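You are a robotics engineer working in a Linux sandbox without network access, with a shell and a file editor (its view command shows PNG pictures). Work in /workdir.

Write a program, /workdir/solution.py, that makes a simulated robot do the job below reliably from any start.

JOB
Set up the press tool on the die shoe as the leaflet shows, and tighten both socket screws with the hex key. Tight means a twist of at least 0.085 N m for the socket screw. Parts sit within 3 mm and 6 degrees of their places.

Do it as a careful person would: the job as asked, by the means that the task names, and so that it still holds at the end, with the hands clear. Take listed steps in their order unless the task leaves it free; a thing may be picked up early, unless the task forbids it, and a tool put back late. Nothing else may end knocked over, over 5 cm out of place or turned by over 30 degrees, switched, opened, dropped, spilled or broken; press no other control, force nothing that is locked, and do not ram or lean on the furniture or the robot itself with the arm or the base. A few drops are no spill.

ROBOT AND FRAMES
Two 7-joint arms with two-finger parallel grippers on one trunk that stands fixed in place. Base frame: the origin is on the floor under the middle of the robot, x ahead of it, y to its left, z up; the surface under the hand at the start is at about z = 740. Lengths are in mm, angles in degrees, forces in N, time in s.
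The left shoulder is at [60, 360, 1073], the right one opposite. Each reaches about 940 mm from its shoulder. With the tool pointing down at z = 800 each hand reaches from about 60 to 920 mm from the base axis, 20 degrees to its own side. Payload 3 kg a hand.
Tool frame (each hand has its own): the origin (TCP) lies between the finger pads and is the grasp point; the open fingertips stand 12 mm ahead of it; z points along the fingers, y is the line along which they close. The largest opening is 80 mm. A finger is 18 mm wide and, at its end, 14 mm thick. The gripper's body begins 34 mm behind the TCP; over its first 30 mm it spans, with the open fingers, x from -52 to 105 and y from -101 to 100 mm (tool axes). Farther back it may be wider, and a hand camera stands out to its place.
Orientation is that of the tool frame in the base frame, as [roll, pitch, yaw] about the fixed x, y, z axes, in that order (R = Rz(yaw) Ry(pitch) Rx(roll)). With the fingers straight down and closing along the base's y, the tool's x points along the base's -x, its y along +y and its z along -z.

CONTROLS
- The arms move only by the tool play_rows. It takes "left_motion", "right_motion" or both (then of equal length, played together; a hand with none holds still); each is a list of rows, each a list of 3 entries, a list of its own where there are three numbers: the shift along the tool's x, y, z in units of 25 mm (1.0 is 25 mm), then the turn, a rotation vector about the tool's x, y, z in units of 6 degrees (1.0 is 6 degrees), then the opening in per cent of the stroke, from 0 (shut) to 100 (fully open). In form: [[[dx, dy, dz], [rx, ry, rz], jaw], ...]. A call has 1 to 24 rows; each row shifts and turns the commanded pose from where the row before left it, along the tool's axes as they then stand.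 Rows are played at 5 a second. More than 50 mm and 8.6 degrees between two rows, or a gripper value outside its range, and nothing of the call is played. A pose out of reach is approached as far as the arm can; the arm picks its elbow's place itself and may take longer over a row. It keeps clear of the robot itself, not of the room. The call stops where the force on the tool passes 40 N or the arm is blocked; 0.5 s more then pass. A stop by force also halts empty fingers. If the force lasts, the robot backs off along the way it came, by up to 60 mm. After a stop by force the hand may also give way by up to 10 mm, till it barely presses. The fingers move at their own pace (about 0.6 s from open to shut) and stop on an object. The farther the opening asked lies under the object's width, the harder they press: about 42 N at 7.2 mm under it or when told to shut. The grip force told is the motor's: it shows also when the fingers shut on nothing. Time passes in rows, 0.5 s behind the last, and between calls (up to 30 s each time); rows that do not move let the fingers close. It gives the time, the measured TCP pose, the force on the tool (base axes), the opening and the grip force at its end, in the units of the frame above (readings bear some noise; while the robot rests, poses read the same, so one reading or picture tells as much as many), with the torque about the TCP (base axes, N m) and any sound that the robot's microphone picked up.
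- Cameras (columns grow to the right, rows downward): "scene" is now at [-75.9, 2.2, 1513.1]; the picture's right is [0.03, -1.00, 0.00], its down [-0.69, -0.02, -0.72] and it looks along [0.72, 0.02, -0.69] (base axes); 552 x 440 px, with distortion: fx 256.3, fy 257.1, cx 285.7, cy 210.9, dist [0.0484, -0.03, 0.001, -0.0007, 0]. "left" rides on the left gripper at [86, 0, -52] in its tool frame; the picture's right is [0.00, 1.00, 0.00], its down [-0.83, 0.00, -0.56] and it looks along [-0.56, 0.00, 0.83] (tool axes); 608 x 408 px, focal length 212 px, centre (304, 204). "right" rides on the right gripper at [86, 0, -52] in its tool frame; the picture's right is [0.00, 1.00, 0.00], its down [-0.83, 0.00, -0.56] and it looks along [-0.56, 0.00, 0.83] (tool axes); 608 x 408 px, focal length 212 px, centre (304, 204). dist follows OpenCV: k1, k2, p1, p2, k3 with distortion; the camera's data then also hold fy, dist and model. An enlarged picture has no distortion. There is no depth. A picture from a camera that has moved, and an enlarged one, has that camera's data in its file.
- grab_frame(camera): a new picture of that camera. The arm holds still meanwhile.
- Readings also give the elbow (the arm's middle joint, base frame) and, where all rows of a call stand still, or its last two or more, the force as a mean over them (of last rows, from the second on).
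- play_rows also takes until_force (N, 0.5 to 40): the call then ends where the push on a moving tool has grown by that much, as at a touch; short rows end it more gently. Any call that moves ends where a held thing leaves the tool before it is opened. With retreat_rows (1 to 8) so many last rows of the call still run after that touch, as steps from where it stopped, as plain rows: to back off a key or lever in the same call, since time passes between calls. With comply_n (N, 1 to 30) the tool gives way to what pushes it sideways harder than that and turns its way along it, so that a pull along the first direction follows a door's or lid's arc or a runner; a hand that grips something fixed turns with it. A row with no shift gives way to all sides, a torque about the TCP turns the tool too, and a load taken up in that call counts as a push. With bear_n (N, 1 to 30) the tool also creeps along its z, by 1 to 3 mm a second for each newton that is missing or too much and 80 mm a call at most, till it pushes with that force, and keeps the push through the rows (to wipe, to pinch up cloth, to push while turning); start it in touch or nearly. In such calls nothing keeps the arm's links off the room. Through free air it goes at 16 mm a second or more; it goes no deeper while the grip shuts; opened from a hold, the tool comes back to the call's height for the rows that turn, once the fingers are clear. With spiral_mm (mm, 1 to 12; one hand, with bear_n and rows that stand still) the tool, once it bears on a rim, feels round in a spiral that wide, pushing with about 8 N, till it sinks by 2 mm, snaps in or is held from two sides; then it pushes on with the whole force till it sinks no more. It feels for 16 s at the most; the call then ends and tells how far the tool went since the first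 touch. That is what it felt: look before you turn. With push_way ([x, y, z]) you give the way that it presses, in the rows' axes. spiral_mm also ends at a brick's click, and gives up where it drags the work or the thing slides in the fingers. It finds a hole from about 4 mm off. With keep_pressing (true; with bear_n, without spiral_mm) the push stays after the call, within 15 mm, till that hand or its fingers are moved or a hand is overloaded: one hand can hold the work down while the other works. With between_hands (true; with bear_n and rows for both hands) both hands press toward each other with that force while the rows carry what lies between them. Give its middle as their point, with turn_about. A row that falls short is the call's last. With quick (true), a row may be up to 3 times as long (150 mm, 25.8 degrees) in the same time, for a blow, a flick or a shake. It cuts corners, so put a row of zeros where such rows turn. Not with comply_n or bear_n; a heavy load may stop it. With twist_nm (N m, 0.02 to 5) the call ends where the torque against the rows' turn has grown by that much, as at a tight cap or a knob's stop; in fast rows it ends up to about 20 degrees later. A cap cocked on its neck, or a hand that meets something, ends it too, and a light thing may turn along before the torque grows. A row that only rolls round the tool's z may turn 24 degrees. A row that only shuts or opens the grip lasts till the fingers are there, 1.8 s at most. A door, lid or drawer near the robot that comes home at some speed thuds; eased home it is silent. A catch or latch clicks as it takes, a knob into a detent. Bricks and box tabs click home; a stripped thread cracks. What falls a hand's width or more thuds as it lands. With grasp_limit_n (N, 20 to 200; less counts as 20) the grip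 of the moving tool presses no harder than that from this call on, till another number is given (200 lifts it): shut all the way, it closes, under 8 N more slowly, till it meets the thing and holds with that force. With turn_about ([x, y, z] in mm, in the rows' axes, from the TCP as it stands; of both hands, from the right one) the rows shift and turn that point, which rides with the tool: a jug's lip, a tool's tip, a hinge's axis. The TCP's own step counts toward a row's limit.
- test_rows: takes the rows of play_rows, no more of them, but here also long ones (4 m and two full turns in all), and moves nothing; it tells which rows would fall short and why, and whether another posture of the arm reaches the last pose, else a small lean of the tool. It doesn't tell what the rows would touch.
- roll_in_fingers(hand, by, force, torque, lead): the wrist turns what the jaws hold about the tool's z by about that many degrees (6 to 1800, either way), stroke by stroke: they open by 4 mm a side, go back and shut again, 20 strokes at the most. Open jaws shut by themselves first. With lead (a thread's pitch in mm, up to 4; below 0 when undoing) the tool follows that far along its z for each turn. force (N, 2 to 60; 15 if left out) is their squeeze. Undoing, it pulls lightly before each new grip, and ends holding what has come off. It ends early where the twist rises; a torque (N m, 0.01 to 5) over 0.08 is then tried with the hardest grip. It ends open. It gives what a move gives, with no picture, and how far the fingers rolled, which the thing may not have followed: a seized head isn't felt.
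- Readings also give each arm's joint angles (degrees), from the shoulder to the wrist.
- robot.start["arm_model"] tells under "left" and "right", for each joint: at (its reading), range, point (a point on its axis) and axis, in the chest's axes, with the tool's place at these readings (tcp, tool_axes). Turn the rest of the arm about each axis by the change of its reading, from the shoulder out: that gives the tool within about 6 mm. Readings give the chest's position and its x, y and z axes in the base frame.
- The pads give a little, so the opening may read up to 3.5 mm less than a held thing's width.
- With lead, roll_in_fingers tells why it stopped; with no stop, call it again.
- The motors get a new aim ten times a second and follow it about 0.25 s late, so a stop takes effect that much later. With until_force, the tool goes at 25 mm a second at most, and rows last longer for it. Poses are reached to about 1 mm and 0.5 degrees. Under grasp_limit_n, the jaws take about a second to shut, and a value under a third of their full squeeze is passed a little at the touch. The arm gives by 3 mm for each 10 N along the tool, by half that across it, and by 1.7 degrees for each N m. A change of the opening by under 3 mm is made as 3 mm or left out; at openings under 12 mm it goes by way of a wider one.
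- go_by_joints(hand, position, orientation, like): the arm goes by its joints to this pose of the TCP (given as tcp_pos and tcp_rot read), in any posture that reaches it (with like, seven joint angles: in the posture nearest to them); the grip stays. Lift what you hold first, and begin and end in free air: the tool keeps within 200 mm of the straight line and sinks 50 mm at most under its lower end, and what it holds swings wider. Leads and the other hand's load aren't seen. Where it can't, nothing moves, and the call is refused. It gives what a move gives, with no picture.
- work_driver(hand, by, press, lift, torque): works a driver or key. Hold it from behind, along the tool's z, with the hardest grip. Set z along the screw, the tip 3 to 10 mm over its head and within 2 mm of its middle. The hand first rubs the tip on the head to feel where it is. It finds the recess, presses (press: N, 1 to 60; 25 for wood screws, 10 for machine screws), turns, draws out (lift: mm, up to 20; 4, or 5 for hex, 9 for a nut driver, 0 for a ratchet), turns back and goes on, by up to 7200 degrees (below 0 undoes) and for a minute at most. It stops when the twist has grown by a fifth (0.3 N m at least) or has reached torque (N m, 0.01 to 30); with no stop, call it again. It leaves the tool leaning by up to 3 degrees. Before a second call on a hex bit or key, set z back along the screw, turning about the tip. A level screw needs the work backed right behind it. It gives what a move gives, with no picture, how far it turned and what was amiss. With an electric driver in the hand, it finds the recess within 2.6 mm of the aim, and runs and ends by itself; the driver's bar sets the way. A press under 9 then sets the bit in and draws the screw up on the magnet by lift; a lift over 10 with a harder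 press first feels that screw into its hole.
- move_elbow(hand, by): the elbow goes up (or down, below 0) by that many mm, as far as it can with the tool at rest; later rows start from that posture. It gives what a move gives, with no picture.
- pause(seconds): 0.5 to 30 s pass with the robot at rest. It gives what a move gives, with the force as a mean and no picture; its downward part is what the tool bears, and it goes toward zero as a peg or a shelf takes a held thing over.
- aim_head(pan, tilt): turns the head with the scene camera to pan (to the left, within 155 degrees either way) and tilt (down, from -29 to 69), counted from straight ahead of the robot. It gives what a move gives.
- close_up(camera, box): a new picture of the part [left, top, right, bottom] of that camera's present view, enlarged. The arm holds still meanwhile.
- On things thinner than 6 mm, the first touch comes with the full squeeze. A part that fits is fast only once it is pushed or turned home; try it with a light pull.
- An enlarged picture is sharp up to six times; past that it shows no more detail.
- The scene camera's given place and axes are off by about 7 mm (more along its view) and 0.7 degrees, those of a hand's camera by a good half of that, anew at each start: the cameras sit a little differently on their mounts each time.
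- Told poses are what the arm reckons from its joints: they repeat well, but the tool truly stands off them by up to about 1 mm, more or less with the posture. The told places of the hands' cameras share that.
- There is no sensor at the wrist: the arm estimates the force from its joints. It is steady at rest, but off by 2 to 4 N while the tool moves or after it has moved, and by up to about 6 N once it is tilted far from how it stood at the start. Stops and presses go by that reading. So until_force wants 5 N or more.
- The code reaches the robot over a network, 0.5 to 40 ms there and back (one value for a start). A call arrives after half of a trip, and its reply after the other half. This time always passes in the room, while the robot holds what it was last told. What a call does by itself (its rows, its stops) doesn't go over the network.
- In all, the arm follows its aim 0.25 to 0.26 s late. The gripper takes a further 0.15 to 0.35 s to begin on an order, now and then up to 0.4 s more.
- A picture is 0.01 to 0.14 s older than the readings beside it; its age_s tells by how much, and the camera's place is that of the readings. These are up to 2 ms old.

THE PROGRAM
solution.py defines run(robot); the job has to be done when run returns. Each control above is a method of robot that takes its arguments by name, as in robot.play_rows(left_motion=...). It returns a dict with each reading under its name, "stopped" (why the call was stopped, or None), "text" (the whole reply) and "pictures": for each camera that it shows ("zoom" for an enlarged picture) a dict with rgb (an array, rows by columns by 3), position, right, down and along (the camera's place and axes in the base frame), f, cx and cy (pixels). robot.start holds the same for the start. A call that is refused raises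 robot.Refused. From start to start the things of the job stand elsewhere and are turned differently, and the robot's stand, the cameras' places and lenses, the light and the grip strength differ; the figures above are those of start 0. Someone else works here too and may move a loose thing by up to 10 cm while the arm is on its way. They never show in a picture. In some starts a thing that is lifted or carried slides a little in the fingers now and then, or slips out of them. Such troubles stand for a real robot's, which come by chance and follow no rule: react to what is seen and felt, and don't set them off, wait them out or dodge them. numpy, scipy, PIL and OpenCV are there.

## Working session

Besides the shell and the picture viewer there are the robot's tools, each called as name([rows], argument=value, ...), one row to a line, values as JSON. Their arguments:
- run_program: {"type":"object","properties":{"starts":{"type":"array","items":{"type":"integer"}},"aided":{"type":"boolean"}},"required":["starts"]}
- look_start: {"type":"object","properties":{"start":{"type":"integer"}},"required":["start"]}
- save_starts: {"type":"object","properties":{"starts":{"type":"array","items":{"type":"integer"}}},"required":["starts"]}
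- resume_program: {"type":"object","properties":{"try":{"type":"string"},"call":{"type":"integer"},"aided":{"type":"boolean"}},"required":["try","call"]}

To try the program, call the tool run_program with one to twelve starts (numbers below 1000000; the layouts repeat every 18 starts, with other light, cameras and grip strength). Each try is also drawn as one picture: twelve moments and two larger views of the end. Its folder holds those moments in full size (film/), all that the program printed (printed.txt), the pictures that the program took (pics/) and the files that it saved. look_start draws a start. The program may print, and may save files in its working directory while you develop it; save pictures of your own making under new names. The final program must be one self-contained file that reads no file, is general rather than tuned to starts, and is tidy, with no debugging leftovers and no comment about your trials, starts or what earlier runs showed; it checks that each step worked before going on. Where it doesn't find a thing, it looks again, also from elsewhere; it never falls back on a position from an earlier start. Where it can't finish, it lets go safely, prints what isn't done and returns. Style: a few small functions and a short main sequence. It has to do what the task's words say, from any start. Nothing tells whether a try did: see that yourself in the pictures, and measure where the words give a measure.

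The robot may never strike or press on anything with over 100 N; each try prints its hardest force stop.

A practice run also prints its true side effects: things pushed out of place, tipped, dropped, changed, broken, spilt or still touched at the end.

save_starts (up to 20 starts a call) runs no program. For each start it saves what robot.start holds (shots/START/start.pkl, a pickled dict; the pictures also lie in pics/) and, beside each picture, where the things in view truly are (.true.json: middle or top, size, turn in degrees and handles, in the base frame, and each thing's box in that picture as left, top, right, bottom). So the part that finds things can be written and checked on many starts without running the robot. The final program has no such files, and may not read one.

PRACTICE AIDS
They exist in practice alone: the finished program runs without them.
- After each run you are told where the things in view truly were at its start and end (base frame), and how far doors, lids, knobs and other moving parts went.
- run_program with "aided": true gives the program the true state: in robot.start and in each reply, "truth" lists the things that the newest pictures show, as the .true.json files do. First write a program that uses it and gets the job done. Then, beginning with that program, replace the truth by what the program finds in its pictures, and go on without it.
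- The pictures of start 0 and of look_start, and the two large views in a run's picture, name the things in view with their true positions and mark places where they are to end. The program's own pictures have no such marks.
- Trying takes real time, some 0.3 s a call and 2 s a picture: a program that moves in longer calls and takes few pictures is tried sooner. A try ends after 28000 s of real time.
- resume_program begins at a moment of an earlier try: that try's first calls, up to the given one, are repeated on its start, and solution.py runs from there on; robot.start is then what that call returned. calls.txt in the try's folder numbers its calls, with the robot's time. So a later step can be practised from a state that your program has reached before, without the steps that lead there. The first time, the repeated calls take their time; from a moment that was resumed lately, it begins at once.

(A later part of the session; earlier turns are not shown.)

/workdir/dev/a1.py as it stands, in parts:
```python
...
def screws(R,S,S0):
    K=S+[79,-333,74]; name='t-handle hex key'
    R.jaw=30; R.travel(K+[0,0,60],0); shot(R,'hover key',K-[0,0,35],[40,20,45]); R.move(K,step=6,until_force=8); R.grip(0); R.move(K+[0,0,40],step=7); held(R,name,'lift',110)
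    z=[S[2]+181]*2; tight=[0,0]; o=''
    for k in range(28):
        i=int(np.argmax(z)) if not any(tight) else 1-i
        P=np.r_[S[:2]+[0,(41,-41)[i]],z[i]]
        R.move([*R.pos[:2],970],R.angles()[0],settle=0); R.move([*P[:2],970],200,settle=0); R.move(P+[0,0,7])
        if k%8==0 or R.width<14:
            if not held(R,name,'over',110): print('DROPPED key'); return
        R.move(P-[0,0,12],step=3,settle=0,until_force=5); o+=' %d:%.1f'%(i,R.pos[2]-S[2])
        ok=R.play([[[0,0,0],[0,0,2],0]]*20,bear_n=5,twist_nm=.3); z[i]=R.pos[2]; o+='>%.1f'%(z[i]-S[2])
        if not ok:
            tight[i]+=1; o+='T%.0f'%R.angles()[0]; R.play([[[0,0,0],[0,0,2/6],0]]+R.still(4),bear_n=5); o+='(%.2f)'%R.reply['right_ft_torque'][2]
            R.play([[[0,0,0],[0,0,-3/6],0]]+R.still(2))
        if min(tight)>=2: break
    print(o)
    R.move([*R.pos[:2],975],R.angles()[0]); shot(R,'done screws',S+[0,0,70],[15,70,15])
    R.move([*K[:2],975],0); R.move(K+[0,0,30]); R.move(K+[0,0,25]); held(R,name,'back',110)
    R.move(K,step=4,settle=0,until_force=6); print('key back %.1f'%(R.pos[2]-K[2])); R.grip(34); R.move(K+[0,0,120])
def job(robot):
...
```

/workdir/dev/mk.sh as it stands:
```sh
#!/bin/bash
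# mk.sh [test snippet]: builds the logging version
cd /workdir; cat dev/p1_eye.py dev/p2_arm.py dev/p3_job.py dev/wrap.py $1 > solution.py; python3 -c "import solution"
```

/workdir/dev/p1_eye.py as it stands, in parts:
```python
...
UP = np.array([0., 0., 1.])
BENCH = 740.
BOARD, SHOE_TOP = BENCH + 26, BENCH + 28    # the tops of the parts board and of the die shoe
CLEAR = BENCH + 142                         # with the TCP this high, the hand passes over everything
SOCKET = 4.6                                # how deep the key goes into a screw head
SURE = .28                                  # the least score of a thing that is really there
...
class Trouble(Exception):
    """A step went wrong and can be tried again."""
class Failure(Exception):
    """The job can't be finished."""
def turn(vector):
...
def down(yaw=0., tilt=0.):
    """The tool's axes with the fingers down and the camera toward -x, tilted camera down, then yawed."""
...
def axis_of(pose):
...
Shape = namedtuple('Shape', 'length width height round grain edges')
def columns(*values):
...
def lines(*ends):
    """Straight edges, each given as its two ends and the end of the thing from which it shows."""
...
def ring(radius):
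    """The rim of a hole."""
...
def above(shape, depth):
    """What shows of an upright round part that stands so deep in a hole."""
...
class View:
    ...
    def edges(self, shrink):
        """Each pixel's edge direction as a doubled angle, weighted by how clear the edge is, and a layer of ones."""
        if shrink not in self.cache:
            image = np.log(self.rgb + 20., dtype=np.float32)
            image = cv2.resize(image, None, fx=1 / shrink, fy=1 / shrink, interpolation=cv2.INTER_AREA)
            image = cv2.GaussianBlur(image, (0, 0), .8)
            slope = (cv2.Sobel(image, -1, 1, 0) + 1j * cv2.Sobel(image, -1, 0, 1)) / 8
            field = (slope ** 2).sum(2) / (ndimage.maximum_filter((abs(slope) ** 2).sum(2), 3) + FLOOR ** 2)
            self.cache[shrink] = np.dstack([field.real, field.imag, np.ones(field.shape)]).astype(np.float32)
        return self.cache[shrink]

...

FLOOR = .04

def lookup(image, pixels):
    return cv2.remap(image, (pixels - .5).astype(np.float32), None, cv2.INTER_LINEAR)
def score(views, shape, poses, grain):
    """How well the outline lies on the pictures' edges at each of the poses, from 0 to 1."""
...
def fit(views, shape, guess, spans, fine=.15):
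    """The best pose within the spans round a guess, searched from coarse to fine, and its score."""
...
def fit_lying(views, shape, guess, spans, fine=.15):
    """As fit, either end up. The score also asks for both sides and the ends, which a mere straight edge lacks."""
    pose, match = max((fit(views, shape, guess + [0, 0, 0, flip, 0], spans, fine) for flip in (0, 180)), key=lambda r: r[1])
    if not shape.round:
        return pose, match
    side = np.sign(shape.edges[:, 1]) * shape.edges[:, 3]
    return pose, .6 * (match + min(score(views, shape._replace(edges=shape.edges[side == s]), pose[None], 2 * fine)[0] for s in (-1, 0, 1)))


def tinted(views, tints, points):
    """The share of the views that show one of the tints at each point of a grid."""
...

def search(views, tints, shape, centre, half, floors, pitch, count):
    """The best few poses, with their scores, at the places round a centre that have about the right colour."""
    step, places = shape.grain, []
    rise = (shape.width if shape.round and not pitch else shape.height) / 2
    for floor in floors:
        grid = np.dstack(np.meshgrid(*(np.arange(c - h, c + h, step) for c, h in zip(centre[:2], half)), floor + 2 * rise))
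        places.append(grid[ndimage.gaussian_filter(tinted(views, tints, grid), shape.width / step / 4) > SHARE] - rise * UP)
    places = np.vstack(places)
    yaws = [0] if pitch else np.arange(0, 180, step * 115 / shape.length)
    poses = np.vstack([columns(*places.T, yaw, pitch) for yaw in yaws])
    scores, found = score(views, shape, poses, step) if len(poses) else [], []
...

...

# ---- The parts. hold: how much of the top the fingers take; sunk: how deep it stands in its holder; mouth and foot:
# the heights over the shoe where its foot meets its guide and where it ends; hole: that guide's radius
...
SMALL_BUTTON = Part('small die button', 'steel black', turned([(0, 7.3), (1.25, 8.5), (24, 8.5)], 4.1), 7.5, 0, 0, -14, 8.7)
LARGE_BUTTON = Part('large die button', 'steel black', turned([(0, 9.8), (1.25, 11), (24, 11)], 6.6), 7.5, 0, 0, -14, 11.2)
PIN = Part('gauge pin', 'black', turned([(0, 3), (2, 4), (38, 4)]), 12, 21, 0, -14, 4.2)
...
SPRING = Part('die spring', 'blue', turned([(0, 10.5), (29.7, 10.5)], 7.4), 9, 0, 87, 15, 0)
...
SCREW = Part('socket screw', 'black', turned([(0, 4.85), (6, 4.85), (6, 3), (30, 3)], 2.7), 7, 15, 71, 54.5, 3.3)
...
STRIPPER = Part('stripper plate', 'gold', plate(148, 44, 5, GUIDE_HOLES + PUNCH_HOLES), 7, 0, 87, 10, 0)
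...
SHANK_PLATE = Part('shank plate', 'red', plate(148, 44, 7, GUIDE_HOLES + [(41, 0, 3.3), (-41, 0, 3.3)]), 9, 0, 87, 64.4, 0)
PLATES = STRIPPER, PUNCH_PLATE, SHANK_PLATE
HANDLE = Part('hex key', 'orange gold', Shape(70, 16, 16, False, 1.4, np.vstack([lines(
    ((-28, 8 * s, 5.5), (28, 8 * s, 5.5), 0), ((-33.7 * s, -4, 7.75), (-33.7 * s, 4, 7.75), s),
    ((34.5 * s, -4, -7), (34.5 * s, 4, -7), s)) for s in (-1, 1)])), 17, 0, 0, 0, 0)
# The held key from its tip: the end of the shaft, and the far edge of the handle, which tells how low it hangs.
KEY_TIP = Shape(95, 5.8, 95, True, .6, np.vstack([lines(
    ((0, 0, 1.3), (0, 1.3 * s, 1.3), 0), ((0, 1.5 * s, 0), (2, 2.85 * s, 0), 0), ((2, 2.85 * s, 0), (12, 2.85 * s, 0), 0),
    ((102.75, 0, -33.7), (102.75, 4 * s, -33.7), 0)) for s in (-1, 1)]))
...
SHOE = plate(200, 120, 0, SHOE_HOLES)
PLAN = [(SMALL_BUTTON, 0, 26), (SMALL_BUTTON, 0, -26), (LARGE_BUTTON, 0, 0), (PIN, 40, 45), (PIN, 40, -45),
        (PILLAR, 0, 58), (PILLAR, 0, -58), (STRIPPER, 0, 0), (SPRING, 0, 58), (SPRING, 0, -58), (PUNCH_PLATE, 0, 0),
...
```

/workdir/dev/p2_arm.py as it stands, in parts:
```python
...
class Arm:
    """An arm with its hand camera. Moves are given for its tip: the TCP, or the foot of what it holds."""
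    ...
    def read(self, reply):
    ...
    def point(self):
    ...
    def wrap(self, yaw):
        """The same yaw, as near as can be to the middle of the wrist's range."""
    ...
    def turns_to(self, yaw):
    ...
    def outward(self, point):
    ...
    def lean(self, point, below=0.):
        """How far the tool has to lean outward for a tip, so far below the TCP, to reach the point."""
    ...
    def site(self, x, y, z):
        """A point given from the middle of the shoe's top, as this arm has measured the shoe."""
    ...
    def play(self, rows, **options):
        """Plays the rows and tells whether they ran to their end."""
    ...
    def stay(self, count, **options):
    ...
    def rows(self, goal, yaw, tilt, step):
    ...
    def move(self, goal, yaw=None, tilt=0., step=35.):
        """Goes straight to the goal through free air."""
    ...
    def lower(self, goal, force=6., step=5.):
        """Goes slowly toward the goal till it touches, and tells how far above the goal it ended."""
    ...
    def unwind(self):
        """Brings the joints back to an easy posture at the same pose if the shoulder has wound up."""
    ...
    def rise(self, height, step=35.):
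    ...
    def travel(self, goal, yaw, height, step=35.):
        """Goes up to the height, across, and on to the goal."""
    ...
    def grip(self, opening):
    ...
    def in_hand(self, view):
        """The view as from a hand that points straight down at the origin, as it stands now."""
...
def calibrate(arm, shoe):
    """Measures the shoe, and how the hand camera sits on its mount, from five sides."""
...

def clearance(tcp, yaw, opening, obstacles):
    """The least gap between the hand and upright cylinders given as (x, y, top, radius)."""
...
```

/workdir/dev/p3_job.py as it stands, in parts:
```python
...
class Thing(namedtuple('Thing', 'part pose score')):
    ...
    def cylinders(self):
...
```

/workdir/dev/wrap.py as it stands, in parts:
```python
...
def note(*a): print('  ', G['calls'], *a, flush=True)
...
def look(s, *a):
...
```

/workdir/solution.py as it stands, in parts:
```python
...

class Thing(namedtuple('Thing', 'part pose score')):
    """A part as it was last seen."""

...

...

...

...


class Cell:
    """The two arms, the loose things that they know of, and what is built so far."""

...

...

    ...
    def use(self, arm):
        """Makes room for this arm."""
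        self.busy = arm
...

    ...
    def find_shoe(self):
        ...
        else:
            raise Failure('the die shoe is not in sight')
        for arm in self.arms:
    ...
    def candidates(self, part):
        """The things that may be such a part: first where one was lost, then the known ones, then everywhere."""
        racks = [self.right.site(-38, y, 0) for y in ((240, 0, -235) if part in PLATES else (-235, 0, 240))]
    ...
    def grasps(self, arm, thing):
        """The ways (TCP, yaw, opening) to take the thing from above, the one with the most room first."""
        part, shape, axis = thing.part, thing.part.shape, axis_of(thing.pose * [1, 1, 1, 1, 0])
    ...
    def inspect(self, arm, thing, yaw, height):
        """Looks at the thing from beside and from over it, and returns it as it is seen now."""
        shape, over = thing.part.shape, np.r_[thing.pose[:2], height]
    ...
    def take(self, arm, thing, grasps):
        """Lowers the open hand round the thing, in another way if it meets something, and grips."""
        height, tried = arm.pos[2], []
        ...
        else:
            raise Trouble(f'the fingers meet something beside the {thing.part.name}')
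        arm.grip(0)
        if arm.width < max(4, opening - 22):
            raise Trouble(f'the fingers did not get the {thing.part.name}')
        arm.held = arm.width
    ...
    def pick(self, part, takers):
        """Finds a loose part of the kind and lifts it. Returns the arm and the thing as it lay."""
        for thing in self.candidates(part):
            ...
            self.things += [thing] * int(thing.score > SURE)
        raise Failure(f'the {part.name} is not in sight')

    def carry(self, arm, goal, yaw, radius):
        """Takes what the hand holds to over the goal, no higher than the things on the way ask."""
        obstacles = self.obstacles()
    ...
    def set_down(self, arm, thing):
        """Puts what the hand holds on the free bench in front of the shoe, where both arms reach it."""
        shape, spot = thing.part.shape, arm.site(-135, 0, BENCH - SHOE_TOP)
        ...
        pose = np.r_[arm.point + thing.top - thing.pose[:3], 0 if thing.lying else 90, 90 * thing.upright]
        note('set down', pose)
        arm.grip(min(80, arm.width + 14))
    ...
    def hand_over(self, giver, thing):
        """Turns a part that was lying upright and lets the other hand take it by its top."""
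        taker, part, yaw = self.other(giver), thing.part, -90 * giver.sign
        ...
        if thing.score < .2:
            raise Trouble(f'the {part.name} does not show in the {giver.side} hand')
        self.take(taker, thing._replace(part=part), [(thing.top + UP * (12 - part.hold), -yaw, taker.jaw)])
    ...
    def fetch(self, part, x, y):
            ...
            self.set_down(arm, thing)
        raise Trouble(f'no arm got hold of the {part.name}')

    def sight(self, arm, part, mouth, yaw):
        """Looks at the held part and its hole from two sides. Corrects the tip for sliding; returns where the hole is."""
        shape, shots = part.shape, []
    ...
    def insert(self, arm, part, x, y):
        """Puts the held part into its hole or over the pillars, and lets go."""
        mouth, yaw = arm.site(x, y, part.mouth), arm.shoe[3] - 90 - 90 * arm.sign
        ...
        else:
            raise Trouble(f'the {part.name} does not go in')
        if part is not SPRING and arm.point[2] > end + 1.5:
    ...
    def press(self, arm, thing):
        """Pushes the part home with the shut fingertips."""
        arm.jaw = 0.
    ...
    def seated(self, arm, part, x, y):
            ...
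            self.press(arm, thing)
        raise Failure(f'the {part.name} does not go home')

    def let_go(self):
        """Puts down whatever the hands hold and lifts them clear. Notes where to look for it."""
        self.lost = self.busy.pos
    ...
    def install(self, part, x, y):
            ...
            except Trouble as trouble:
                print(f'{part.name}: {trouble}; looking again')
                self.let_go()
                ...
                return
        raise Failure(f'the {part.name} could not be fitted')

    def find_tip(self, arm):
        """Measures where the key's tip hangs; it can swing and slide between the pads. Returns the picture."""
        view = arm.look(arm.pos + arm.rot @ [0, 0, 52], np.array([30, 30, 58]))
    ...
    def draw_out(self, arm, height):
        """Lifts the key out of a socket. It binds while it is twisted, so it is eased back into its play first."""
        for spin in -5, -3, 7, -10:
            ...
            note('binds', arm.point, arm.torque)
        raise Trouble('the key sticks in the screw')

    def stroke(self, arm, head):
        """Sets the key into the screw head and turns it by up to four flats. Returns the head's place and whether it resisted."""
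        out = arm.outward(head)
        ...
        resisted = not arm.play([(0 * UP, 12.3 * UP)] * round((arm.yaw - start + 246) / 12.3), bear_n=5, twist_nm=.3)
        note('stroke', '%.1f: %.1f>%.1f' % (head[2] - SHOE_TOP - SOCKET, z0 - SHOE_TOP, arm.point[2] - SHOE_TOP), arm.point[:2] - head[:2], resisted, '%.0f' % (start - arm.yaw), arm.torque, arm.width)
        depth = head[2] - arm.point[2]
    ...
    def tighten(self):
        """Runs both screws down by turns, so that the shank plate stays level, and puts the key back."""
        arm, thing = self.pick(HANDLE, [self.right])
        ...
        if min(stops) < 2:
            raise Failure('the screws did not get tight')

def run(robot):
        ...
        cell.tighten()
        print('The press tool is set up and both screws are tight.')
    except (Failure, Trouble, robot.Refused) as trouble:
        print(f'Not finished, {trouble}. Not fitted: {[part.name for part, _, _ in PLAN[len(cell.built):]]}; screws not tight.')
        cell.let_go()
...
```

```bash
cd /workdir && mkdir -p dev/bak && cp dev/p?_*.py dev/bak/
python3 - <<'E'
import re
p='/workdir/dev/p1_eye.py'; s=open(p).read()
s=s.replace("+ FLOOR ** 2)","+ .04 ** 2)").replace("\nFLOOR = .04\n","\n")
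a=s.index("def search("); b=s.index("# ---- The parts.")
s=s[:a]+'''class Ground:
    """How high things stand on the bench, from blocks given as (x, y, top, yaw, length, width)."""

    def __init__(self, blocks):
        self.heights = np.full((1600, 1300), BENCH, np.float32)
        for x, y, top, yaw, length, width in sorted(blocks, key=lambda block: block[2]):
            cv2.fillConvexPoly(self.heights, np.int32(cv2.boxPoints(((x, y + 800), (length, width), yaw))), top)

    def at(self, points):
        return self.heights[(points[..., 1] + 800).astype(int), points[..., 0].astype(int)]

    def around(self, centre, half, step):
        """A grid of points on the ground."""
        grid = np.dstack(np.meshgrid(*(np.arange(c - h, c + h, step) for c, h in zip(centre, half))))
        return np.dstack([grid, self.at(grid)])

    def resting(self, places, yaw, length):
        """The poses of a straight line that lies with its middle over each of the places, flat or propped."""
        along = np.linspace(-.5, .5, 14) * length
        heights = self.at(places[:, None] + np.outer(along, turn([0, 0, yaw])[:, 0]))
        slopes = (heights[:, None, 7:] - heights[:, :7, None]) / (along[7:] - along[:7, None])
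        middles = (heights[:, :7, None] - slopes * along[:7, None]).reshape(-1, 49)
        slope = slopes.reshape(-1, 49)[np.arange(len(places)), middles.argmax(1)]
        return columns(*places[:, :2].T, middles.max(1), yaw, np.degrees(np.arctan(slope)))


def search(views, tints, shape, ground, area, pitch, lift):
    """The best few poses, with their scores, at the places that have about the right colour, so far over the ground."""
    step, height = shape.grain, shape.width if shape.round and not pitch else shape.height
    grid = ground.around(*area, step)
    places = grid[ndimage.gaussian_filter(tinted(views, tints, grid + (lift + height) * UP), shape.width / step / 4) > .12]
    poses = columns(*places.T, 0, 90) if pitch else np.vstack(
        [ground.resting(places, yaw, 1 if lift else shape.length) for yaw in np.arange(0, 180, step * 115 / shape.length)])
    poses[:, 2] += lift + height / 2
    scores, found = score(views, shape, poses, step) if len(poses) else [], []
    while len(found) < 4 and len(poses):
        guess = poses[scores.argmax()]
        found.append(fit(views, shape, guess, [2, 2, 2, 0, 0], .4) if pitch else fit_lying(views, shape, guess, [2, 2, 1.5 * step, 3, 3], .4))
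        apart = np.linalg.norm(poses[:, :2] - guess[:2], axis=1) > max(shape.width, 0 if pitch else shape.length / 2)
        poses, scores = poses[apart], scores[apart]
    return found


'''+s[b:]
s=s.replace("pose, match = max((fit(views, shape, guess + [0, 0, 0, flip, 0], spans, fine) for flip in (0, 180)), key=lambda r: r[1])",
"guesses = guess, guess * [1, 1, 1, 1, -1] + [0, 0, 0, 180, 0]\n    pose, match = max((fit(views, shape, guess, spans, fine) for guess in guesses), key=lambda result: result[1])")
s=s.replace("PLAN = [","""# What is fixed round the shoe, as (x, y, top, length along y, width): itself, the two boards, the leaflet, the plates' rests.
FIXED = [(0, 0, SHOE_TOP, 200, 120), (-38, -250, BOARD, 220, 294), (-38, 240, BENCH + 10, 176, 244), (215, 0, BENCH + 230, 320, 30),
         *((x, 240, BENCH + 22, 110, 26) for x in (-120, -35, 50))]
TAPS = np.array([(0, 0), (1, 0), (-1, 0), (0, .8), (0, -.8), (2, 0), (-2, 0), (1.2, .9), (-1.2, -.9), (1.2, -.9), (-1.2, .9)])
PLAN = [""")
s=s.replace("PLATES = STRIPPER,","BUTTONS = SMALL_BUTTON, LARGE_BUTTON\nPLATES = STRIPPER,")
open(p,'w').write(s)

p='/workdir/dev/p2_arm.py'; s=open(p).read()
a=s.index("def clearance(")
s=s[:a]+'''def clearance(tcp, yaw, opening, points):
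    """The least gap between the hand and the ground's points."""
    # Fingers, body and camera as boxes: from x, to x, half width, height of the underside over the TCP.
    back, front, side, under = np.array([[-9, 9, opening / 2 + 15, -12], [-11, 11, opening / 2 + 27, 10], [-25, 25, 103, 33],
                                         [-52, -25, 17, 45], [70, 112, 15, 30], [25, 85, 8, 66]]).T
    x, y, z = ((points - tcp) @ down(yaw)).T[:, :, None]
    return np.max([back - x, x - front, abs(y) - side, z + under], 0).min(initial=99)
'''
open(p,'w').write(s)
E
python3 - <<'E'
import glob,re
for f in sorted(glob.glob('/workdir/runs/036_*/log.txt')+glob.glob('/workdir/runs/028_start[45]/log.txt')):
    cur=None
    for l in open(f):
        if l.startswith('=='): cur=l
        elif cur and 'plate' in cur and ' placed' in l and float(l.split()[-1])>.3: print(cur.split("'")[1],l.strip())
E
```

```text
stripper plate 275 placed [-0.25 -0.25  0.24 -0.11 -0.45] 0.53
punch plate 346 placed [-0.26 -0.98 -0.19  0.42 -0.16] 0.57
shank plate 457 placed [ 0.04  0.35 -0.51  0.3  -0.13] 0.43
stripper plate 280 placed [ 0.28  0.8   0.08 -0.08 -0.18] 0.48
punch plate 350 placed [ 0.23  0.81 -0.11 -0.04 -0.08] 0.55
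shank plate 457 placed [ 0.63  0.22 -0.32 -0.18 -0.21] 0.44
stripper plate 315 placed [-1.29  0.39  0.84 -0.05 -0.18] 0.51
punch plate 384 placed [-0.16 -0.59  0.04 -0.73 -0.26] 0.48
shank plate 486 placed [-0.15  0.34 -0.24 -0.43 -0.1 ] 0.49
stripper plate 299 placed [-0.15 -0.17  1.06 -0.4  -1.16] 0.47
punch plate 370 placed [ 0.04 -0.17  0.31 -0.64 -0.83] 0.50
shank plate 484 placed [ 0.12  0.28 -0.24 -0.18 -0.53] 0.52
stripper plate 422 placed [ 0.09  0.21  0.57 -0.21 -0.25] 0.44
punch plate 518 placed [ 0.45  1.14 -0.24 -0.11 -0.07] 0.58
stripper plate 303 placed [-0.37  0.18  0.91 -0.33 -0.61] 0.47
punch plate 376 placed [ 0.02  1.25 -0.23 -0.14  0.03] 0.57
stripper plate 287 placed [-0.53 -0.35  0.1  -0.27 -0.59] 0.41
punch plate 359 placed [ 0.07 -0.17 -0.55 -0.15 -0.18] 0.63
shank plate 459 placed [-0.38 -0.05 -0.66  0.26  0.1 ] 0.51
```

```bash
cd /workdir && python3 - <<'E'
p='/workdir/dev/p1_eye.py'; s=open(p).read()
s=s.replace("""for s in (-1, 1)])), 17, 0, 0, 0, 0)
""","""for s in (-1, 1)])), 17, 0, 0, 0, 3)
# The key when it lies on its side, from the middle of its handle along its shaft.
FALLEN_KEY = HANDLE._replace(shape=Shape(190, 5.8, 16, False, 1.4, np.vstack([lines(
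    ((8 * s, -28, 5.5), (8 * s, 28, 5.5), 0), ((-12, 2.85 * s, 0), (-50, 2.85 * s, 0), 0),
    ((-52, 2.85 * s, 0), (-90, 2.85 * s, 0), 0)) for s in (-1, 1)])))
""")
open(p,'w').write(s)
E
cat > dev/p3_job.py <<'E'


# ---- The job

class Thing(namedtuple('Thing', 'part pose score')):
    """A part as it was last seen."""

    @property
    def upright(self):
        return self.pose[4] > 60

    @property
    def lying(self):
        return self.part is FALLEN_KEY or self.part.shape.round and not self.upright

    @property
    def top(self):
        return self.pose[:3] + UP * (self.part.shape.width if self.lying else self.part.shape.height) / 2

    @property
    def block(self):
        length, width = self.part.shape[:2]
        return *self.top, self.pose[3], width if self.upright else length, width


class Cell:
    """The two arms, the loose things that they know of, and what is built so far."""

    def __init__(self, robot):
        self.left, self.right = self.arms = Arm(robot, 'left'), Arm(robot, 'right')
        self.busy, self.things, self.built, self.lost = self.right, [], [], None

    def other(self, arm):
        return self.left if arm is self.right else self.right

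    def park(self, arm):
        home = np.array([560., 480. * arm.sign, 1030.])
        if np.linalg.norm(arm.pos - home) > 20:
            arm.travel(home, -45 * arm.sign, CLEAR + 60)

    def use(self, arm):
        """Makes room for this arm."""
        self.busy = arm
        self.park(self.other(arm))
        arm.unwind()
        return arm

    def ground(self, loose=True):
        fixed = [(*self.busy.site(x, y, 0)[:2], top, self.busy.shoe[3], *size) for x, y, top, *size in FIXED]
        return Ground(fixed + [thing.block for thing in self.built + self.things * loose if thing.score > SURE])

    def find_shoe(self):
        for x, y in (540, 0), (560, -200), (560, 180), (400, 0):
            self.use(self.right).travel(np.array([x, y, 1050.]), 0, CLEAR)
            shoe, match = fit([self.right.look()], SHOE, [x + 100, y, SHOE_TOP, 90, 0], [200, 220, 0, 10, 0], .8)
            note('shoe', shoe, match)
            if match > SURE:
                break
        else:
            raise Failure('the die shoe is not in sight')
        for arm in self.arms:
            self.use(arm).travel(shoe[:3] + [-20, 0, 200], 0, CLEAR)
            calibrate(arm, shoe)

    def remember(self, things, least):
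        """Notes the things that show well enough, unless another one stands there."""
        for thing in sorted(things, key=lambda thing: -thing.score):
            if thing.score > least and all(np.linalg.norm(t.top - thing.top) > 10 for t in self.things + self.built):
                self.things.append(thing)

    def survey(self, centre, fallen=None):
        """Looks at the place from four sides and notes what stands there, and where a part of the fallen kind lies."""
        arm = self.use(self.left if centre[1] > self.right.shoe[1] + 80 else self.right)
        centre, half, views = np.r_[min(centre[0], arm.shoe[0] - 20), centre[1], BOARD + 25], np.array([180, 140, 10]), []
        arm.jaw = 80.
        for yaw in np.array([90, 0, -90, -180]) * arm.sign:
            arm.travel(centre + turn([0, 0, yaw]) @ [-25, 0, 200], yaw, CLEAR)
            views.append(arm.look(centre, half))
        self.things = [thing for thing in self.things if (abs(thing.pose[:2] - centre[:2]) > half[:2] - 5).any()]
        ground, area = self.ground(loose=False), (centre[:2], half[:2])
        sought = {(part, lift) for part, _, _ in PLAN[len(self.built):] for lift in (0, -part.sunk)} | {(HANDLE, 66)}
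        self.remember([Thing(part, *found) for part, lift in sought for found in search(
            views, part.tints, above(part.shape, -lift), ground, area, 90 * part.shape.round, lift)], SURE)
        if fallen:
            things = [Thing(fallen, *found) for found in search(views, fallen.tints, fallen.shape, self.ground(), area, 0, 0)]
            self.remember([Thing(FALLEN_KEY, *fit_lying(views, FALLEN_KEY.shape, np.r_[thing.pose[:3], thing.pose[3] + 90, 0], [2, 2, 2, 3, 35]))
                           if fallen is HANDLE else thing for thing in things], .2)
        note('survey', centre, fallen and [(t.pose.round().tolist(), round(float(t.score), 2)) for t in self.things if t.part.name == fallen.name], len(self.things))

    def candidates(self, part):
        """The things that may be such a part: first where one was lost, then the known ones, then everywhere."""
        racks = [self.right.site(-38, y, 0) for y in ((240, 0, -235) if part in PLATES else (-235, 0, 240))]
        farther = [self.right.site(-180, y, 0) for y in (-130, 130, -390)]
        places = [(None, None), (racks[0], None)] + [(place, part) for place in racks + farther]
        if self.lost is not None:
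            places, self.lost = [(self.lost, part)] + places, None
        for centre, fallen in places:
            if centre is not None:
                self.survey(centre, fallen)
            things = [thing for thing in self.things if thing.part.name == part.name]
            yield from sorted(things, key=lambda thing: -thing.score - (thing.lying and thing.score > SURE))

    def grasps(self, arm, thing):
        """The ways (TCP, yaw, opening) to take the thing from above, the one with the most room first."""
        part, shape, axis = thing.part, thing.part.shape, axis_of(thing.pose)
        tcp, ways = thing.top + UP * (12 - part.hold), []
        if thing.upright:
            ways = [(tcp, yaw, shape.width, -abs(arm.wrap(yaw) + 90 * arm.sign) / 100) for yaw in range(0, 360, 5)]
        elif not thing.lying:
            ways = [(tcp + (5 * down(yaw)[:, 0] if part in PLATES else 0), yaw, shape.width, -abs(arm.wrap(yaw) + 45 * arm.sign) / 100)
                    for yaw in thing.pose[3] + np.array([0, 180])]
        else:
            tcp = thing.pose[:3] + UP * max(3, 12.7 - shape.width / 2)
            along = 42 if part is FALLEN_KEY else max(0, part.hold + 11 - shape.length / 2)
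            ways = [(tcp - axis * along, thing.pose[3] + flip, shape.width, -flip / 60) for flip in (0, 180)]
            ways += [(tcp + np.cross(UP, axis) * side * max(2, 12.5 - shape.width / 2), thing.pose[3] + flip, shape.length, -10)
                     for side in (-1, 1) for flip in (90, -90) if shape.length < 70]
        points, rated = self.ground().around(thing.pose, (130, 130), 2).reshape(-1, 3), []
        for tcp, yaw, width, liking in ways:
            for spare in 14, 8, 4:
                gap = clearance(tcp, yaw, width + spare, points[points[:, 2] > tcp[2] - 9])
                if arm.turns_to(yaw):
                    rated.append((min(gap, 2) * 8 + min(gap, 8) + spare / 3 + liking, tcp, yaw, width + spare))
        return [grasp[1:] for grasp in sorted(rated, key=lambda grasp: -grasp[0])]

    def inspect(self, arm, thing, yaw, height):
        """Looks at the thing from beside and from over it, and returns it as it is seen now."""
        shape, over = thing.part.shape, np.r_[thing.pose[:2], height]
        half = abs(axis_of(thing.pose)) * shape.length / 2 + shape.width / 2 + 9
        arm.travel(np.r_[over[:2] + 55 * down(yaw)[:2, 1], max(CLEAR, height)], yaw, CLEAR)
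        views = [arm.look(thing.pose[:3], half)]
        arm.move([*over[:2], arm.point[2]])
        if height < CLEAR:
            arm.lower(over, 8)
        views.append(arm.look(thing.pose[:3], half))
        if not thing.upright:
            seen = [Thing(thing.part, *fit_lying(views, shape, thing.pose, [4, 4, 3, 35 if thing.part is HANDLE else 5, 5]))]
        else:
            seen = [Thing(part, *fit(views, above(part.shape, part.sunk), np.r_[thing.top - UP * part.shape.height / 2, 0, 90], [5, 5, 4, 0, 0]))
                    for part in ([PIN, SCREW] if thing.part in (PIN, SCREW) else [thing.part])]
            if min(score([view], above(shape, thing.part.sunk), seen[0].pose[None], .3)[0] for view in views) < .1:
                seen = [t._replace(score=0.) for t in seen if t.part is thing.part] + [t for t in seen if t.part is not thing.part]
        note('inspect', thing.pose, [(t.part.name, t.pose.round(1).tolist(), round(float(t.score), 2)) for t in seen])
        return max(seen, key=lambda thing: thing.score)

    def drag(self, arm, thing):
        """Draws a thing that leaves the fingers no room away from what stands beside it, with the shut fingertips."""
        points = self.ground().around(thing.pose, (60, 60), 2).reshape(-1, 3)
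        offsets = (thing.top - points[points[:, 2] > thing.top[2] - 1]) * [1, 1, 0]
        away = (offsets / (np.linalg.norm(offsets, axis=1, keepdims=True) + 1) ** 4).sum(0) - [1e-6, 0, 0]
        away /= np.linalg.norm(away)
        note('drag', away)
        spot = thing.top + away * max(0, 11 - thing.part.shape.width / 2)
        arm.jaw = 0.
        arm.travel(np.r_[spot[:2], CLEAR], min(thing.pose[3] + np.array([90, -90]), key=lambda yaw: abs(arm.wrap(yaw) + 45 * arm.sign)), CLEAR)
        arm.lower(spot + 5 * UP, 5)
        arm.play(arm.rows(arm.point + 24 * away, arm.yaw, 0, 6), bear_n=7)
        arm.rise(CLEAR + 20)

    def take(self, arm, thing, grasps):
        """Lowers the open hand round the thing, in another way if it meets something, and grips."""
        height, tried = arm.pos[2], []
        for tcp, yaw, opening in grasps:
            if len(tried) > 3 or any(np.linalg.norm(tcp - t) < 1 and opening > o - 8 for t, o in tried):
                continue
            note('grasp', arm.side, tcp, yaw, opening)
            tried.append((tcp, opening))
            arm.jaw = opening
            if abs(arm.wrap(yaw) - arm.yaw) > 12:
                arm.rise(CLEAR)
            arm.move([*tcp[:2], arm.pos[2]], yaw)
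            short = arm.lower(tcp, 8)
            note('short %.1f' % short)
            if short < (thing.part.hold - 3 if thing.part in PLATES else 3):
                break
            arm.rise(height)
        else:
            if not thing.upright:
                self.drag(arm, thing)
            raise Trouble(f'the fingers meet something beside the {thing.part.name}')
        arm.grip(0)
        if arm.width < max(3, opening - 22):
            raise Trouble(f'the fingers did not get the {thing.part.name}')
        arm.held = arm.width
        arm.tip = arm.rot.T @ (2 * thing.pose[:3] - thing.top - arm.pos) * [not thing.upright, 0, 1]

    def pick(self, part, takers):
        """Finds a loose part of the kind and lifts it. Returns the arm and the thing as it lay."""
        for thing in self.candidates(part):
            able = [arm for arm in self.arms if arm.lean(thing.top) < 6] or [min(self.arms, key=lambda arm: arm.lean(thing.top))]
            arm = self.use(min(able, key=lambda arm: np.linalg.norm(arm.outward(thing.top))
                               - 1000 * ((self.other(arm) if thing.lying else arm) in takers)))
            self.things = [t for t in self.things if t is not thing]
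            _, yaw, arm.jaw = self.grasps(arm, thing)[0]
            thing = self.inspect(arm, thing, yaw, thing.top[2] + 50)
            if thing.part.name == part.name and thing.score > SURE:
                self.take(arm, thing, self.grasps(arm, thing))
                thing = thing._replace(pose=thing.pose)
                arm.rise(arm.point[2] + part.sunk + 8, 7)
                return arm, thing
            self.things += [thing] * int(thing.score > SURE)
        raise Failure(f'the {part.name} is not in sight')

    def carry(self, arm, goal, yaw, radius):
        """Takes what the hand holds to over the goal, no higher than the things on the way ask."""
        ground = self.ground()
        near = max(ground.around(point, [radius + 25] * 2, 3)[..., 2].max() for point in np.linspace(arm.point, goal, 30))
        height = max(CLEAR - 40 - arm.tip[2], BOARD + 42, goal[2], min(near, CLEAR) + 9)
        arm.travel(np.r_[goal[:2], height], yaw, height, 25)

    def set_down(self, arm, thing):
        """Puts what the hand holds on the free bench in front of the shoe, where both arms reach it."""
        shape, spot = thing.part.shape, arm.site(-135, 0, BENCH - SHOE_TOP)
        yaw = arm.yaw - thing.pose[3] - 90 * (thing.part is FALLEN_KEY) if thing.lying else -90 * arm.sign
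        self.carry(arm, spot, yaw, 0 if thing.upright else shape.length / 2)
        arm.lower(spot + 8 * UP)
        arm.lower(spot - 3 * UP, 5, 2)
        note('set down', arm.point)
        self.things.append(Thing(thing.part, np.r_[arm.point + thing.top - thing.pose[:3], 90, 90 * thing.upright], 1.))
        self.lost = arm.point if thing.lying else None
        arm.grip(min(80, arm.width + 14))
        arm.rise(CLEAR + 20)

    def hand_over(self, giver, thing):
        """Turns a part that was lying upright and lets the other hand take it by its top."""
        taker, part, yaw, tilt = self.other(giver), thing.part, -90 * giver.sign, 90 - thing.pose[4]
        giver.tip = giver.tip - [0, 0, part.shape.width / 2]
        spot = giver.site(-150, 0, 150)
        giver.travel(spot, yaw, spot[2], 25)
        giver.move(spot, yaw, tilt)
        taker.unwind()
        thing, heading = (Thing(HANDLE, np.r_[spot, 0, 0], 1.), 0) if part is FALLEN_KEY else (Thing(part, np.r_[spot, 0, 90], 1.), -yaw)
        taker.jaw = thing.part.shape.width + 14
        taker.travel(thing.top + [0, -80 * giver.sign, 90], heading, CLEAR + 150)
        seen = self.inspect(taker, thing, heading, thing.top[2] + 65)
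        if seen.score < .2:
            raise Trouble(f'the {part.name} does not show in the {giver.side} hand')
        heading += ((seen.pose[3] + 90) % 180 - 90) * (part is FALLEN_KEY)
        thing = thing._replace(pose=np.r_[seen.top - UP * thing.part.shape.height / 2, seen.pose[3:]])
        self.take(taker, thing, [(thing.top + UP * (12 - part.hold), heading, taker.jaw)])
        giver.grip(part.shape.width + 14)
        giver.move(giver.point - 90 * giver.rot[:, 2], yaw, tilt)
        giver.move(giver.point + [0, 130 * giver.sign, 60], yaw)
        return self.use(taker)

    def fetch(self, part, takers):
        """Returns one of the takers once it holds the part the right way up."""
        for _ in range(4):
            arm, thing = self.pick(part, takers)
            if not thing.lying and arm in takers:
                return arm
            if thing.lying and axis_of(thing.pose) @ arm.rot[:, 0] < -.95 and self.other(arm) in takers:
                return self.hand_over(arm, thing)
            self.set_down(arm, thing)
        raise Trouble(f'no arm got hold of the {part.name}')

    def sight(self, arm, part, mouth, yaw, touched):
        """Looks at the held part and its hole from two sides. Corrects the tip for sliding; returns where the hole is."""
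        shape, shots = part.shape, []
        for heading in (0, yaw) if part.hole else (yaw,):
            arm.move(mouth + 16 * UP, heading)
            half = [12, 12, shape.length / 2 + 18] if shape.round else [30, 80, 10]
            shots.append((arm.look(arm.point + UP * (shape.height / 2 - 10 * shape.round), np.array(half)), arm.rot))
        guess = np.r_[down() @ arm.tip + UP * shape.height / 2, 0, 90 * shape.round]
        foot = shape._replace(edges=shape.edges[shape.edges[:, 0] < 20 - shape.length / 2])
        pose, match = fit(arm.in_hand(shots[-1][0]), *((foot, guess, [7 * touched, 1, 0, 0, 0]) if shape.round else (shape, guess, [9, 1, 4, 1, 9])))
        note('in hand', down() @ (pose[:3] - UP * shape.height / 2), arm.tip, pose[3:], '%.2f' % match)
        if match > SURE:
            arm.tip = np.clip(down() @ (pose[:3] - UP * shape.height / 2), [-99, -.6, -99], [99, .6, 199])
        if not part.hole:
            return mouth
        hole, match = fit([view for view, _ in shots], ring(part.hole), np.r_[mouth, 0, 0], [2, 2, 1.5, 0, 0])
        note('hole', hole[:3] - mouth, '%.2f' % match)
        return hole[:3] if match > .4 and np.linalg.norm(hole[:3] - mouth) < 4 else mouth

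    def feel(self, arm, part, aim, taps):
        """Taps round the aim, and tells whether the foot of the held part has sunk into its guide."""
        for tap in taps * (1 if part.hole else 2):
            for height, force in (9, 10), (3, 8), (-9, 5):
                arm.lower(aim + arm.rot @ [*tap, 0] + height * UP, force, 3)
            if part in BUTTONS:
                arm.stay(6, bear_n=13, comply_n=2)
            note('tap', tap, arm.point - aim)
            if arm.point[2] < aim[2] - (3 if part in BUTTONS else 5):
                return True
        return False

    def insert(self, arm, part, x, y):
        """Puts the held part into its hole or over the pillars, and lets go."""
        mouth, yaw = arm.site(x, y, part.mouth), arm.shoe[3] - 90 - 90 * arm.sign
        end = arm.site(x, y, part.foot + (8 if part is SPRING else -1))[2]
        if part.shape.round and part.mouth:
            self.carry(arm, arm.site(-55, y, 0), 0 if part.hole else yaw, 0)
        self.carry(arm, mouth + 16 * UP, 0 if part.hole else yaw, 0 if part.shape.round else 75)
        for attempt in range(3):
            aim = self.sight(arm, part, mouth, yaw, attempt > 0)
            if self.feel(arm, part, aim, TAPS if attempt else TAPS[:1]):
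                break
            arm.tip = arm.tip + UP * (arm.point[2] - aim[2])
            arm.rise(mouth[2] + 16, 8)
        else:
            raise Trouble(f'the {part.name} does not go in')
        if arm.lower([*arm.point[:2], end], step=4) > 2 and part is not SPRING:
            arm.stay(8, bear_n=17 if part.foot < 0 else 6, comply_n=2)
        note('end', arm.point - aim, '%.1f' % (arm.point[2] - end))
        arm.grip(part.shape.width + 11)
        arm.rise(CLEAR + 20)

    def placed(self, arm, part, x, y):
        """The part as it is seen in its guide, or None."""
        shape, views, way = part.shape, [], part.mouth - part.foot
        guess = np.r_[arm.site(x, y, part.foot + shape.height / 2 + way / 2), arm.shoe[3], 90 * shape.round]
        top, hidden = Thing(part, guess, 0).top, way if part.hole else 0
        shown = shape.height - hidden
        arm.jaw = 60.
        for aside in -35, 35:
            arm.travel(np.r_[top[:2] + [-50, aside], max(CLEAR, top[2] + 60)], 0, CLEAR)
            views.append(arm.look(top - UP * shown / 2, np.r_[(16, 16) if shape.round else (30, 78), (shown + way) / 2 + 6]))
        spans = [2, 2, way / 2 + 3] + ([0, 0] if shape.round else [1, 6])
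        thing = Thing(part, *fit(views, above(shape, hidden) if shape.round else shape, guess, spans))
        note('placed', thing.pose - guess + [0, 0, way / 2, 0, 0], '%.2f' % thing.score)
        return thing._replace(score=1.) if thing.score > SURE and np.linalg.norm(thing.pose[:2] - guess[:2]) < 4 else None

    def press(self, arm, thing):
        """Pushes the part home with the shut fingertips."""
        arm.jaw = 0.
        arm.travel(np.r_[thing.top[:2], max(CLEAR, thing.top[2] + 45)], -90 * arm.sign, CLEAR)
        arm.lower(thing.top + 6 * UP, step=4)
        for force in (12, 22, 30) if thing.part in BUTTONS else (10,):
            arm.stay(7, bear_n=force, comply_n=2)
        note('press', arm.pos - thing.top - 12.3 * UP)
        arm.stay(3, bear_n=1)
        arm.rise(CLEAR + 20)

    def seated(self, arm, part, x, y):
        """The part once it sits at its place, or None if it isn't there. One that stands proud is pushed home."""
        for allowed in 1.5, 1.5, 2.5:
            thing = self.placed(self.use(arm), part, x, y)
            if thing is None:
                return None
            slant = 0 if thing.upright else 40 * abs(axis_of(thing.pose)[2]) - .5
            if thing.top[2] + slant < arm.site(x, y, part.foot + part.shape.height + allowed)[2]:
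                return thing
            self.press(arm, thing)
        raise Failure(f'the {part.name} does not go home')

    def let_go(self):
        """Puts down whatever the hands hold and lifts them clear. Notes where to look for it."""
        self.lost = self.busy.pos
        for arm in self.other(self.busy), self.busy:
            if arm.held:
                arm.travel(arm.site(-135, 40 * arm.sign, CLEAR - SHOE_TOP), arm.yaw, CLEAR)
                arm.lower(np.r_[arm.point[:2], BENCH - 3], 5)
                self.lost = arm.point
            if arm.jaw == 0:
                arm.grip(min(80, arm.width + 12))
            arm.rise(CLEAR + 20)

    def install(self, part, x, y):
        leans = [arm.lean(arm.site(x, y, part.mouth), part.shape.height) for arm in self.arms]
        takers = [arm for arm, lean in zip(self.arms, leans) if lean <= max(min(leans), 8 if part is SCREW else 2.5)]
        for _ in range(7):
            try:
                self.insert(self.fetch(part, takers), part, x, y)
                self.lost = self.busy.pos
            except Trouble as trouble:
                print(f'{part.name}: {trouble}; looking again')
                self.let_go()
            thing = self.seated(self.busy if self.busy in takers else takers[0], part, x, y)
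            if thing:
                self.things = [t for t in self.things if np.linalg.norm(t.top - thing.top) > 10]
                self.built, self.lost = self.built + [thing], None
                return
        raise Failure(f'the {part.name} could not be fitted')

    def find_tip(self, arm):
        """Measures where the key's tip hangs; it can swing and slide between the pads. Returns the picture."""
        view = arm.look(arm.pos + arm.rot @ [0, 0, 52], np.array([30, 30, 58]))
        pose, match = fit(arm.in_hand(view), KEY_TIP, np.r_[down() @ arm.tip, 0, 90], [6, 2, 5, 0, 0])
        note('tip', down() @ pose[:3], '%.2f' % match)
        if match > .5:
            arm.tip = down() @ pose[:3]
        return view

    def draw_out(self, arm, height):
        """Lifts the key out of a socket. It binds while it is twisted, so it is eased back into its play first."""
        for spin in -5, -3, 7, -10:
            arm.play([(-UP / 2, spin / 2 * UP)] * 2 + [(0 * UP, 0 * UP)])
            if arm.play(arm.rows(np.r_[arm.point[:2], height], arm.yaw, 0, 4), until_force=9):
                return
            note('binds', arm.point, arm.torque)
        raise Trouble('the key sticks in the screw')

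    def stroke(self, arm, head):
        """Sets the key into the screw head and turns it by up to four flats. Returns the head's place and whether it resisted."""
        out = arm.outward(head)
        start = np.degrees(np.arctan2(out[1], out[0])) + 170
        arm.travel(head + 17 * UP, start, head[2] + 17 if np.linalg.norm(arm.point[:2] - head[:2]) < 9 else SHOE_TOP + 105)
        pose, match = fit([self.find_tip(arm)], above(SCREW.shape, 24.5), np.r_[head - 15 * UP, 0, 90], [2, 2, 0, 0, 0])
        note('head', pose[:2] - head[:2], '%.2f' % match)
        head = pose[:3] + 15 * UP if match > SURE else head
        arm.move(head + 6 * UP)
        arm.lower(head - 10 * UP, 5, 3)
        z0 = arm.point[2]
        if abs(arm.tip[0]) > 1:
            arm.play(arm.rows(arm.point, arm.yaw - 61, 0, 9), bear_n=5, twist_nm=.3)
            arm.tip[0] = 0
            arm.play(arm.rows(np.r_[head[:2], arm.point[2]], arm.yaw, 0, 1))
        resisted = not arm.play([(0 * UP, 12.3 * UP)] * round((arm.yaw - start + 246) / 12.3), bear_n=5, twist_nm=.3)
        note('stroke', '%.1f: %.1f>%.1f' % (head[2] - SHOE_TOP - SOCKET, z0 - SHOE_TOP, arm.point[2] - SHOE_TOP), arm.point[:2] - head[:2], resisted, '%.0f' % (start - arm.yaw), arm.torque, arm.width)
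        depth = head[2] - arm.point[2]
        self.draw_out(arm, head[2] + 19)
        return head - UP * max(0, depth - SOCKET), resisted and depth > SOCKET - 2

    def put_back(self, arm, home, yaw):
        """Stands the key in its holder again."""
        arm.travel(home + 16 * UP, yaw, SHOE_TOP + 105)
        hole, match = fit([self.find_tip(arm)], ring(HANDLE.hole), np.r_[home, 0, 0], [2.5, 2.5, 0, 0, 0])
        note('holder', hole[:3] - home, match)
        if not self.feel(arm, HANDLE, hole[:3] if match > SURE else home, TAPS):
            raise Trouble('it does not go into its holder')
        note('key back', arm.lower([*arm.point[:2], home[2] - 22], step=4))
        arm.grip(34)
        arm.rise(CLEAR + 60)

    def tighten(self):
        """Runs both screws down by turns, so that the shank plate stays level, and puts the key back."""
        arm, key = self.right, next(self.candidates(HANDLE), None)
        if key is None:
            raise Failure('the hex key is not in sight')
        heads, stops, i = [thing.top for thing in self.built if thing.part is SCREW], [0, 0], 1
        for _ in range(60):
            try:
                if not arm.held:
                    self.fetch(HANDLE, [arm]).tip[2] += 87
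                if min(stops) >= 2:
                    return self.put_back(arm, np.r_[key.pose[:2], BOARD], (key.pose[3] + 45) % 180 - 45)
                heads[i], resisted = self.stroke(arm, heads[i])
                stops[i] = (stops[i] + 1) * resisted
                if stops[1 - i] <= stops[i] and (resisted or heads[i][2] < heads[1 - i][2] - 1.2):
                    i = 1 - i
            except Trouble as trouble:
                print(f'hex key: {trouble}; trying again')
                if not arm.held:
                    self.let_go()
        raise Failure('the screws did not get tight' if min(stops) < 2 else 'the hex key is not back in its holder')


def run(robot):
    cell = Cell(robot)
    try:
        cell.find_shoe()
        for step in PLAN:
            cell.install(*step)
        cell.tighten()
        if not cell.seated(cell.right, SHANK_PLATE, 0, 0):
            raise Failure('the shank plate no longer shows at its place')
        print('The press tool is set up and both screws are tight.')
    except (Failure, Trouble, robot.Refused) as trouble:
        print(f'Not finished, {trouble}. Not fitted: {[part.name for part, _, _ in PLAN[len(cell.built):]]}; screws not tight.')
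        cell.let_go()
    for arm in cell.arms:
        cell.park(arm)
E
sed -i '/thing = thing._replace(pose=thing.pose)$/d' dev/p3_job.py; bash dev/mk.sh
```

```text
(no output)
```

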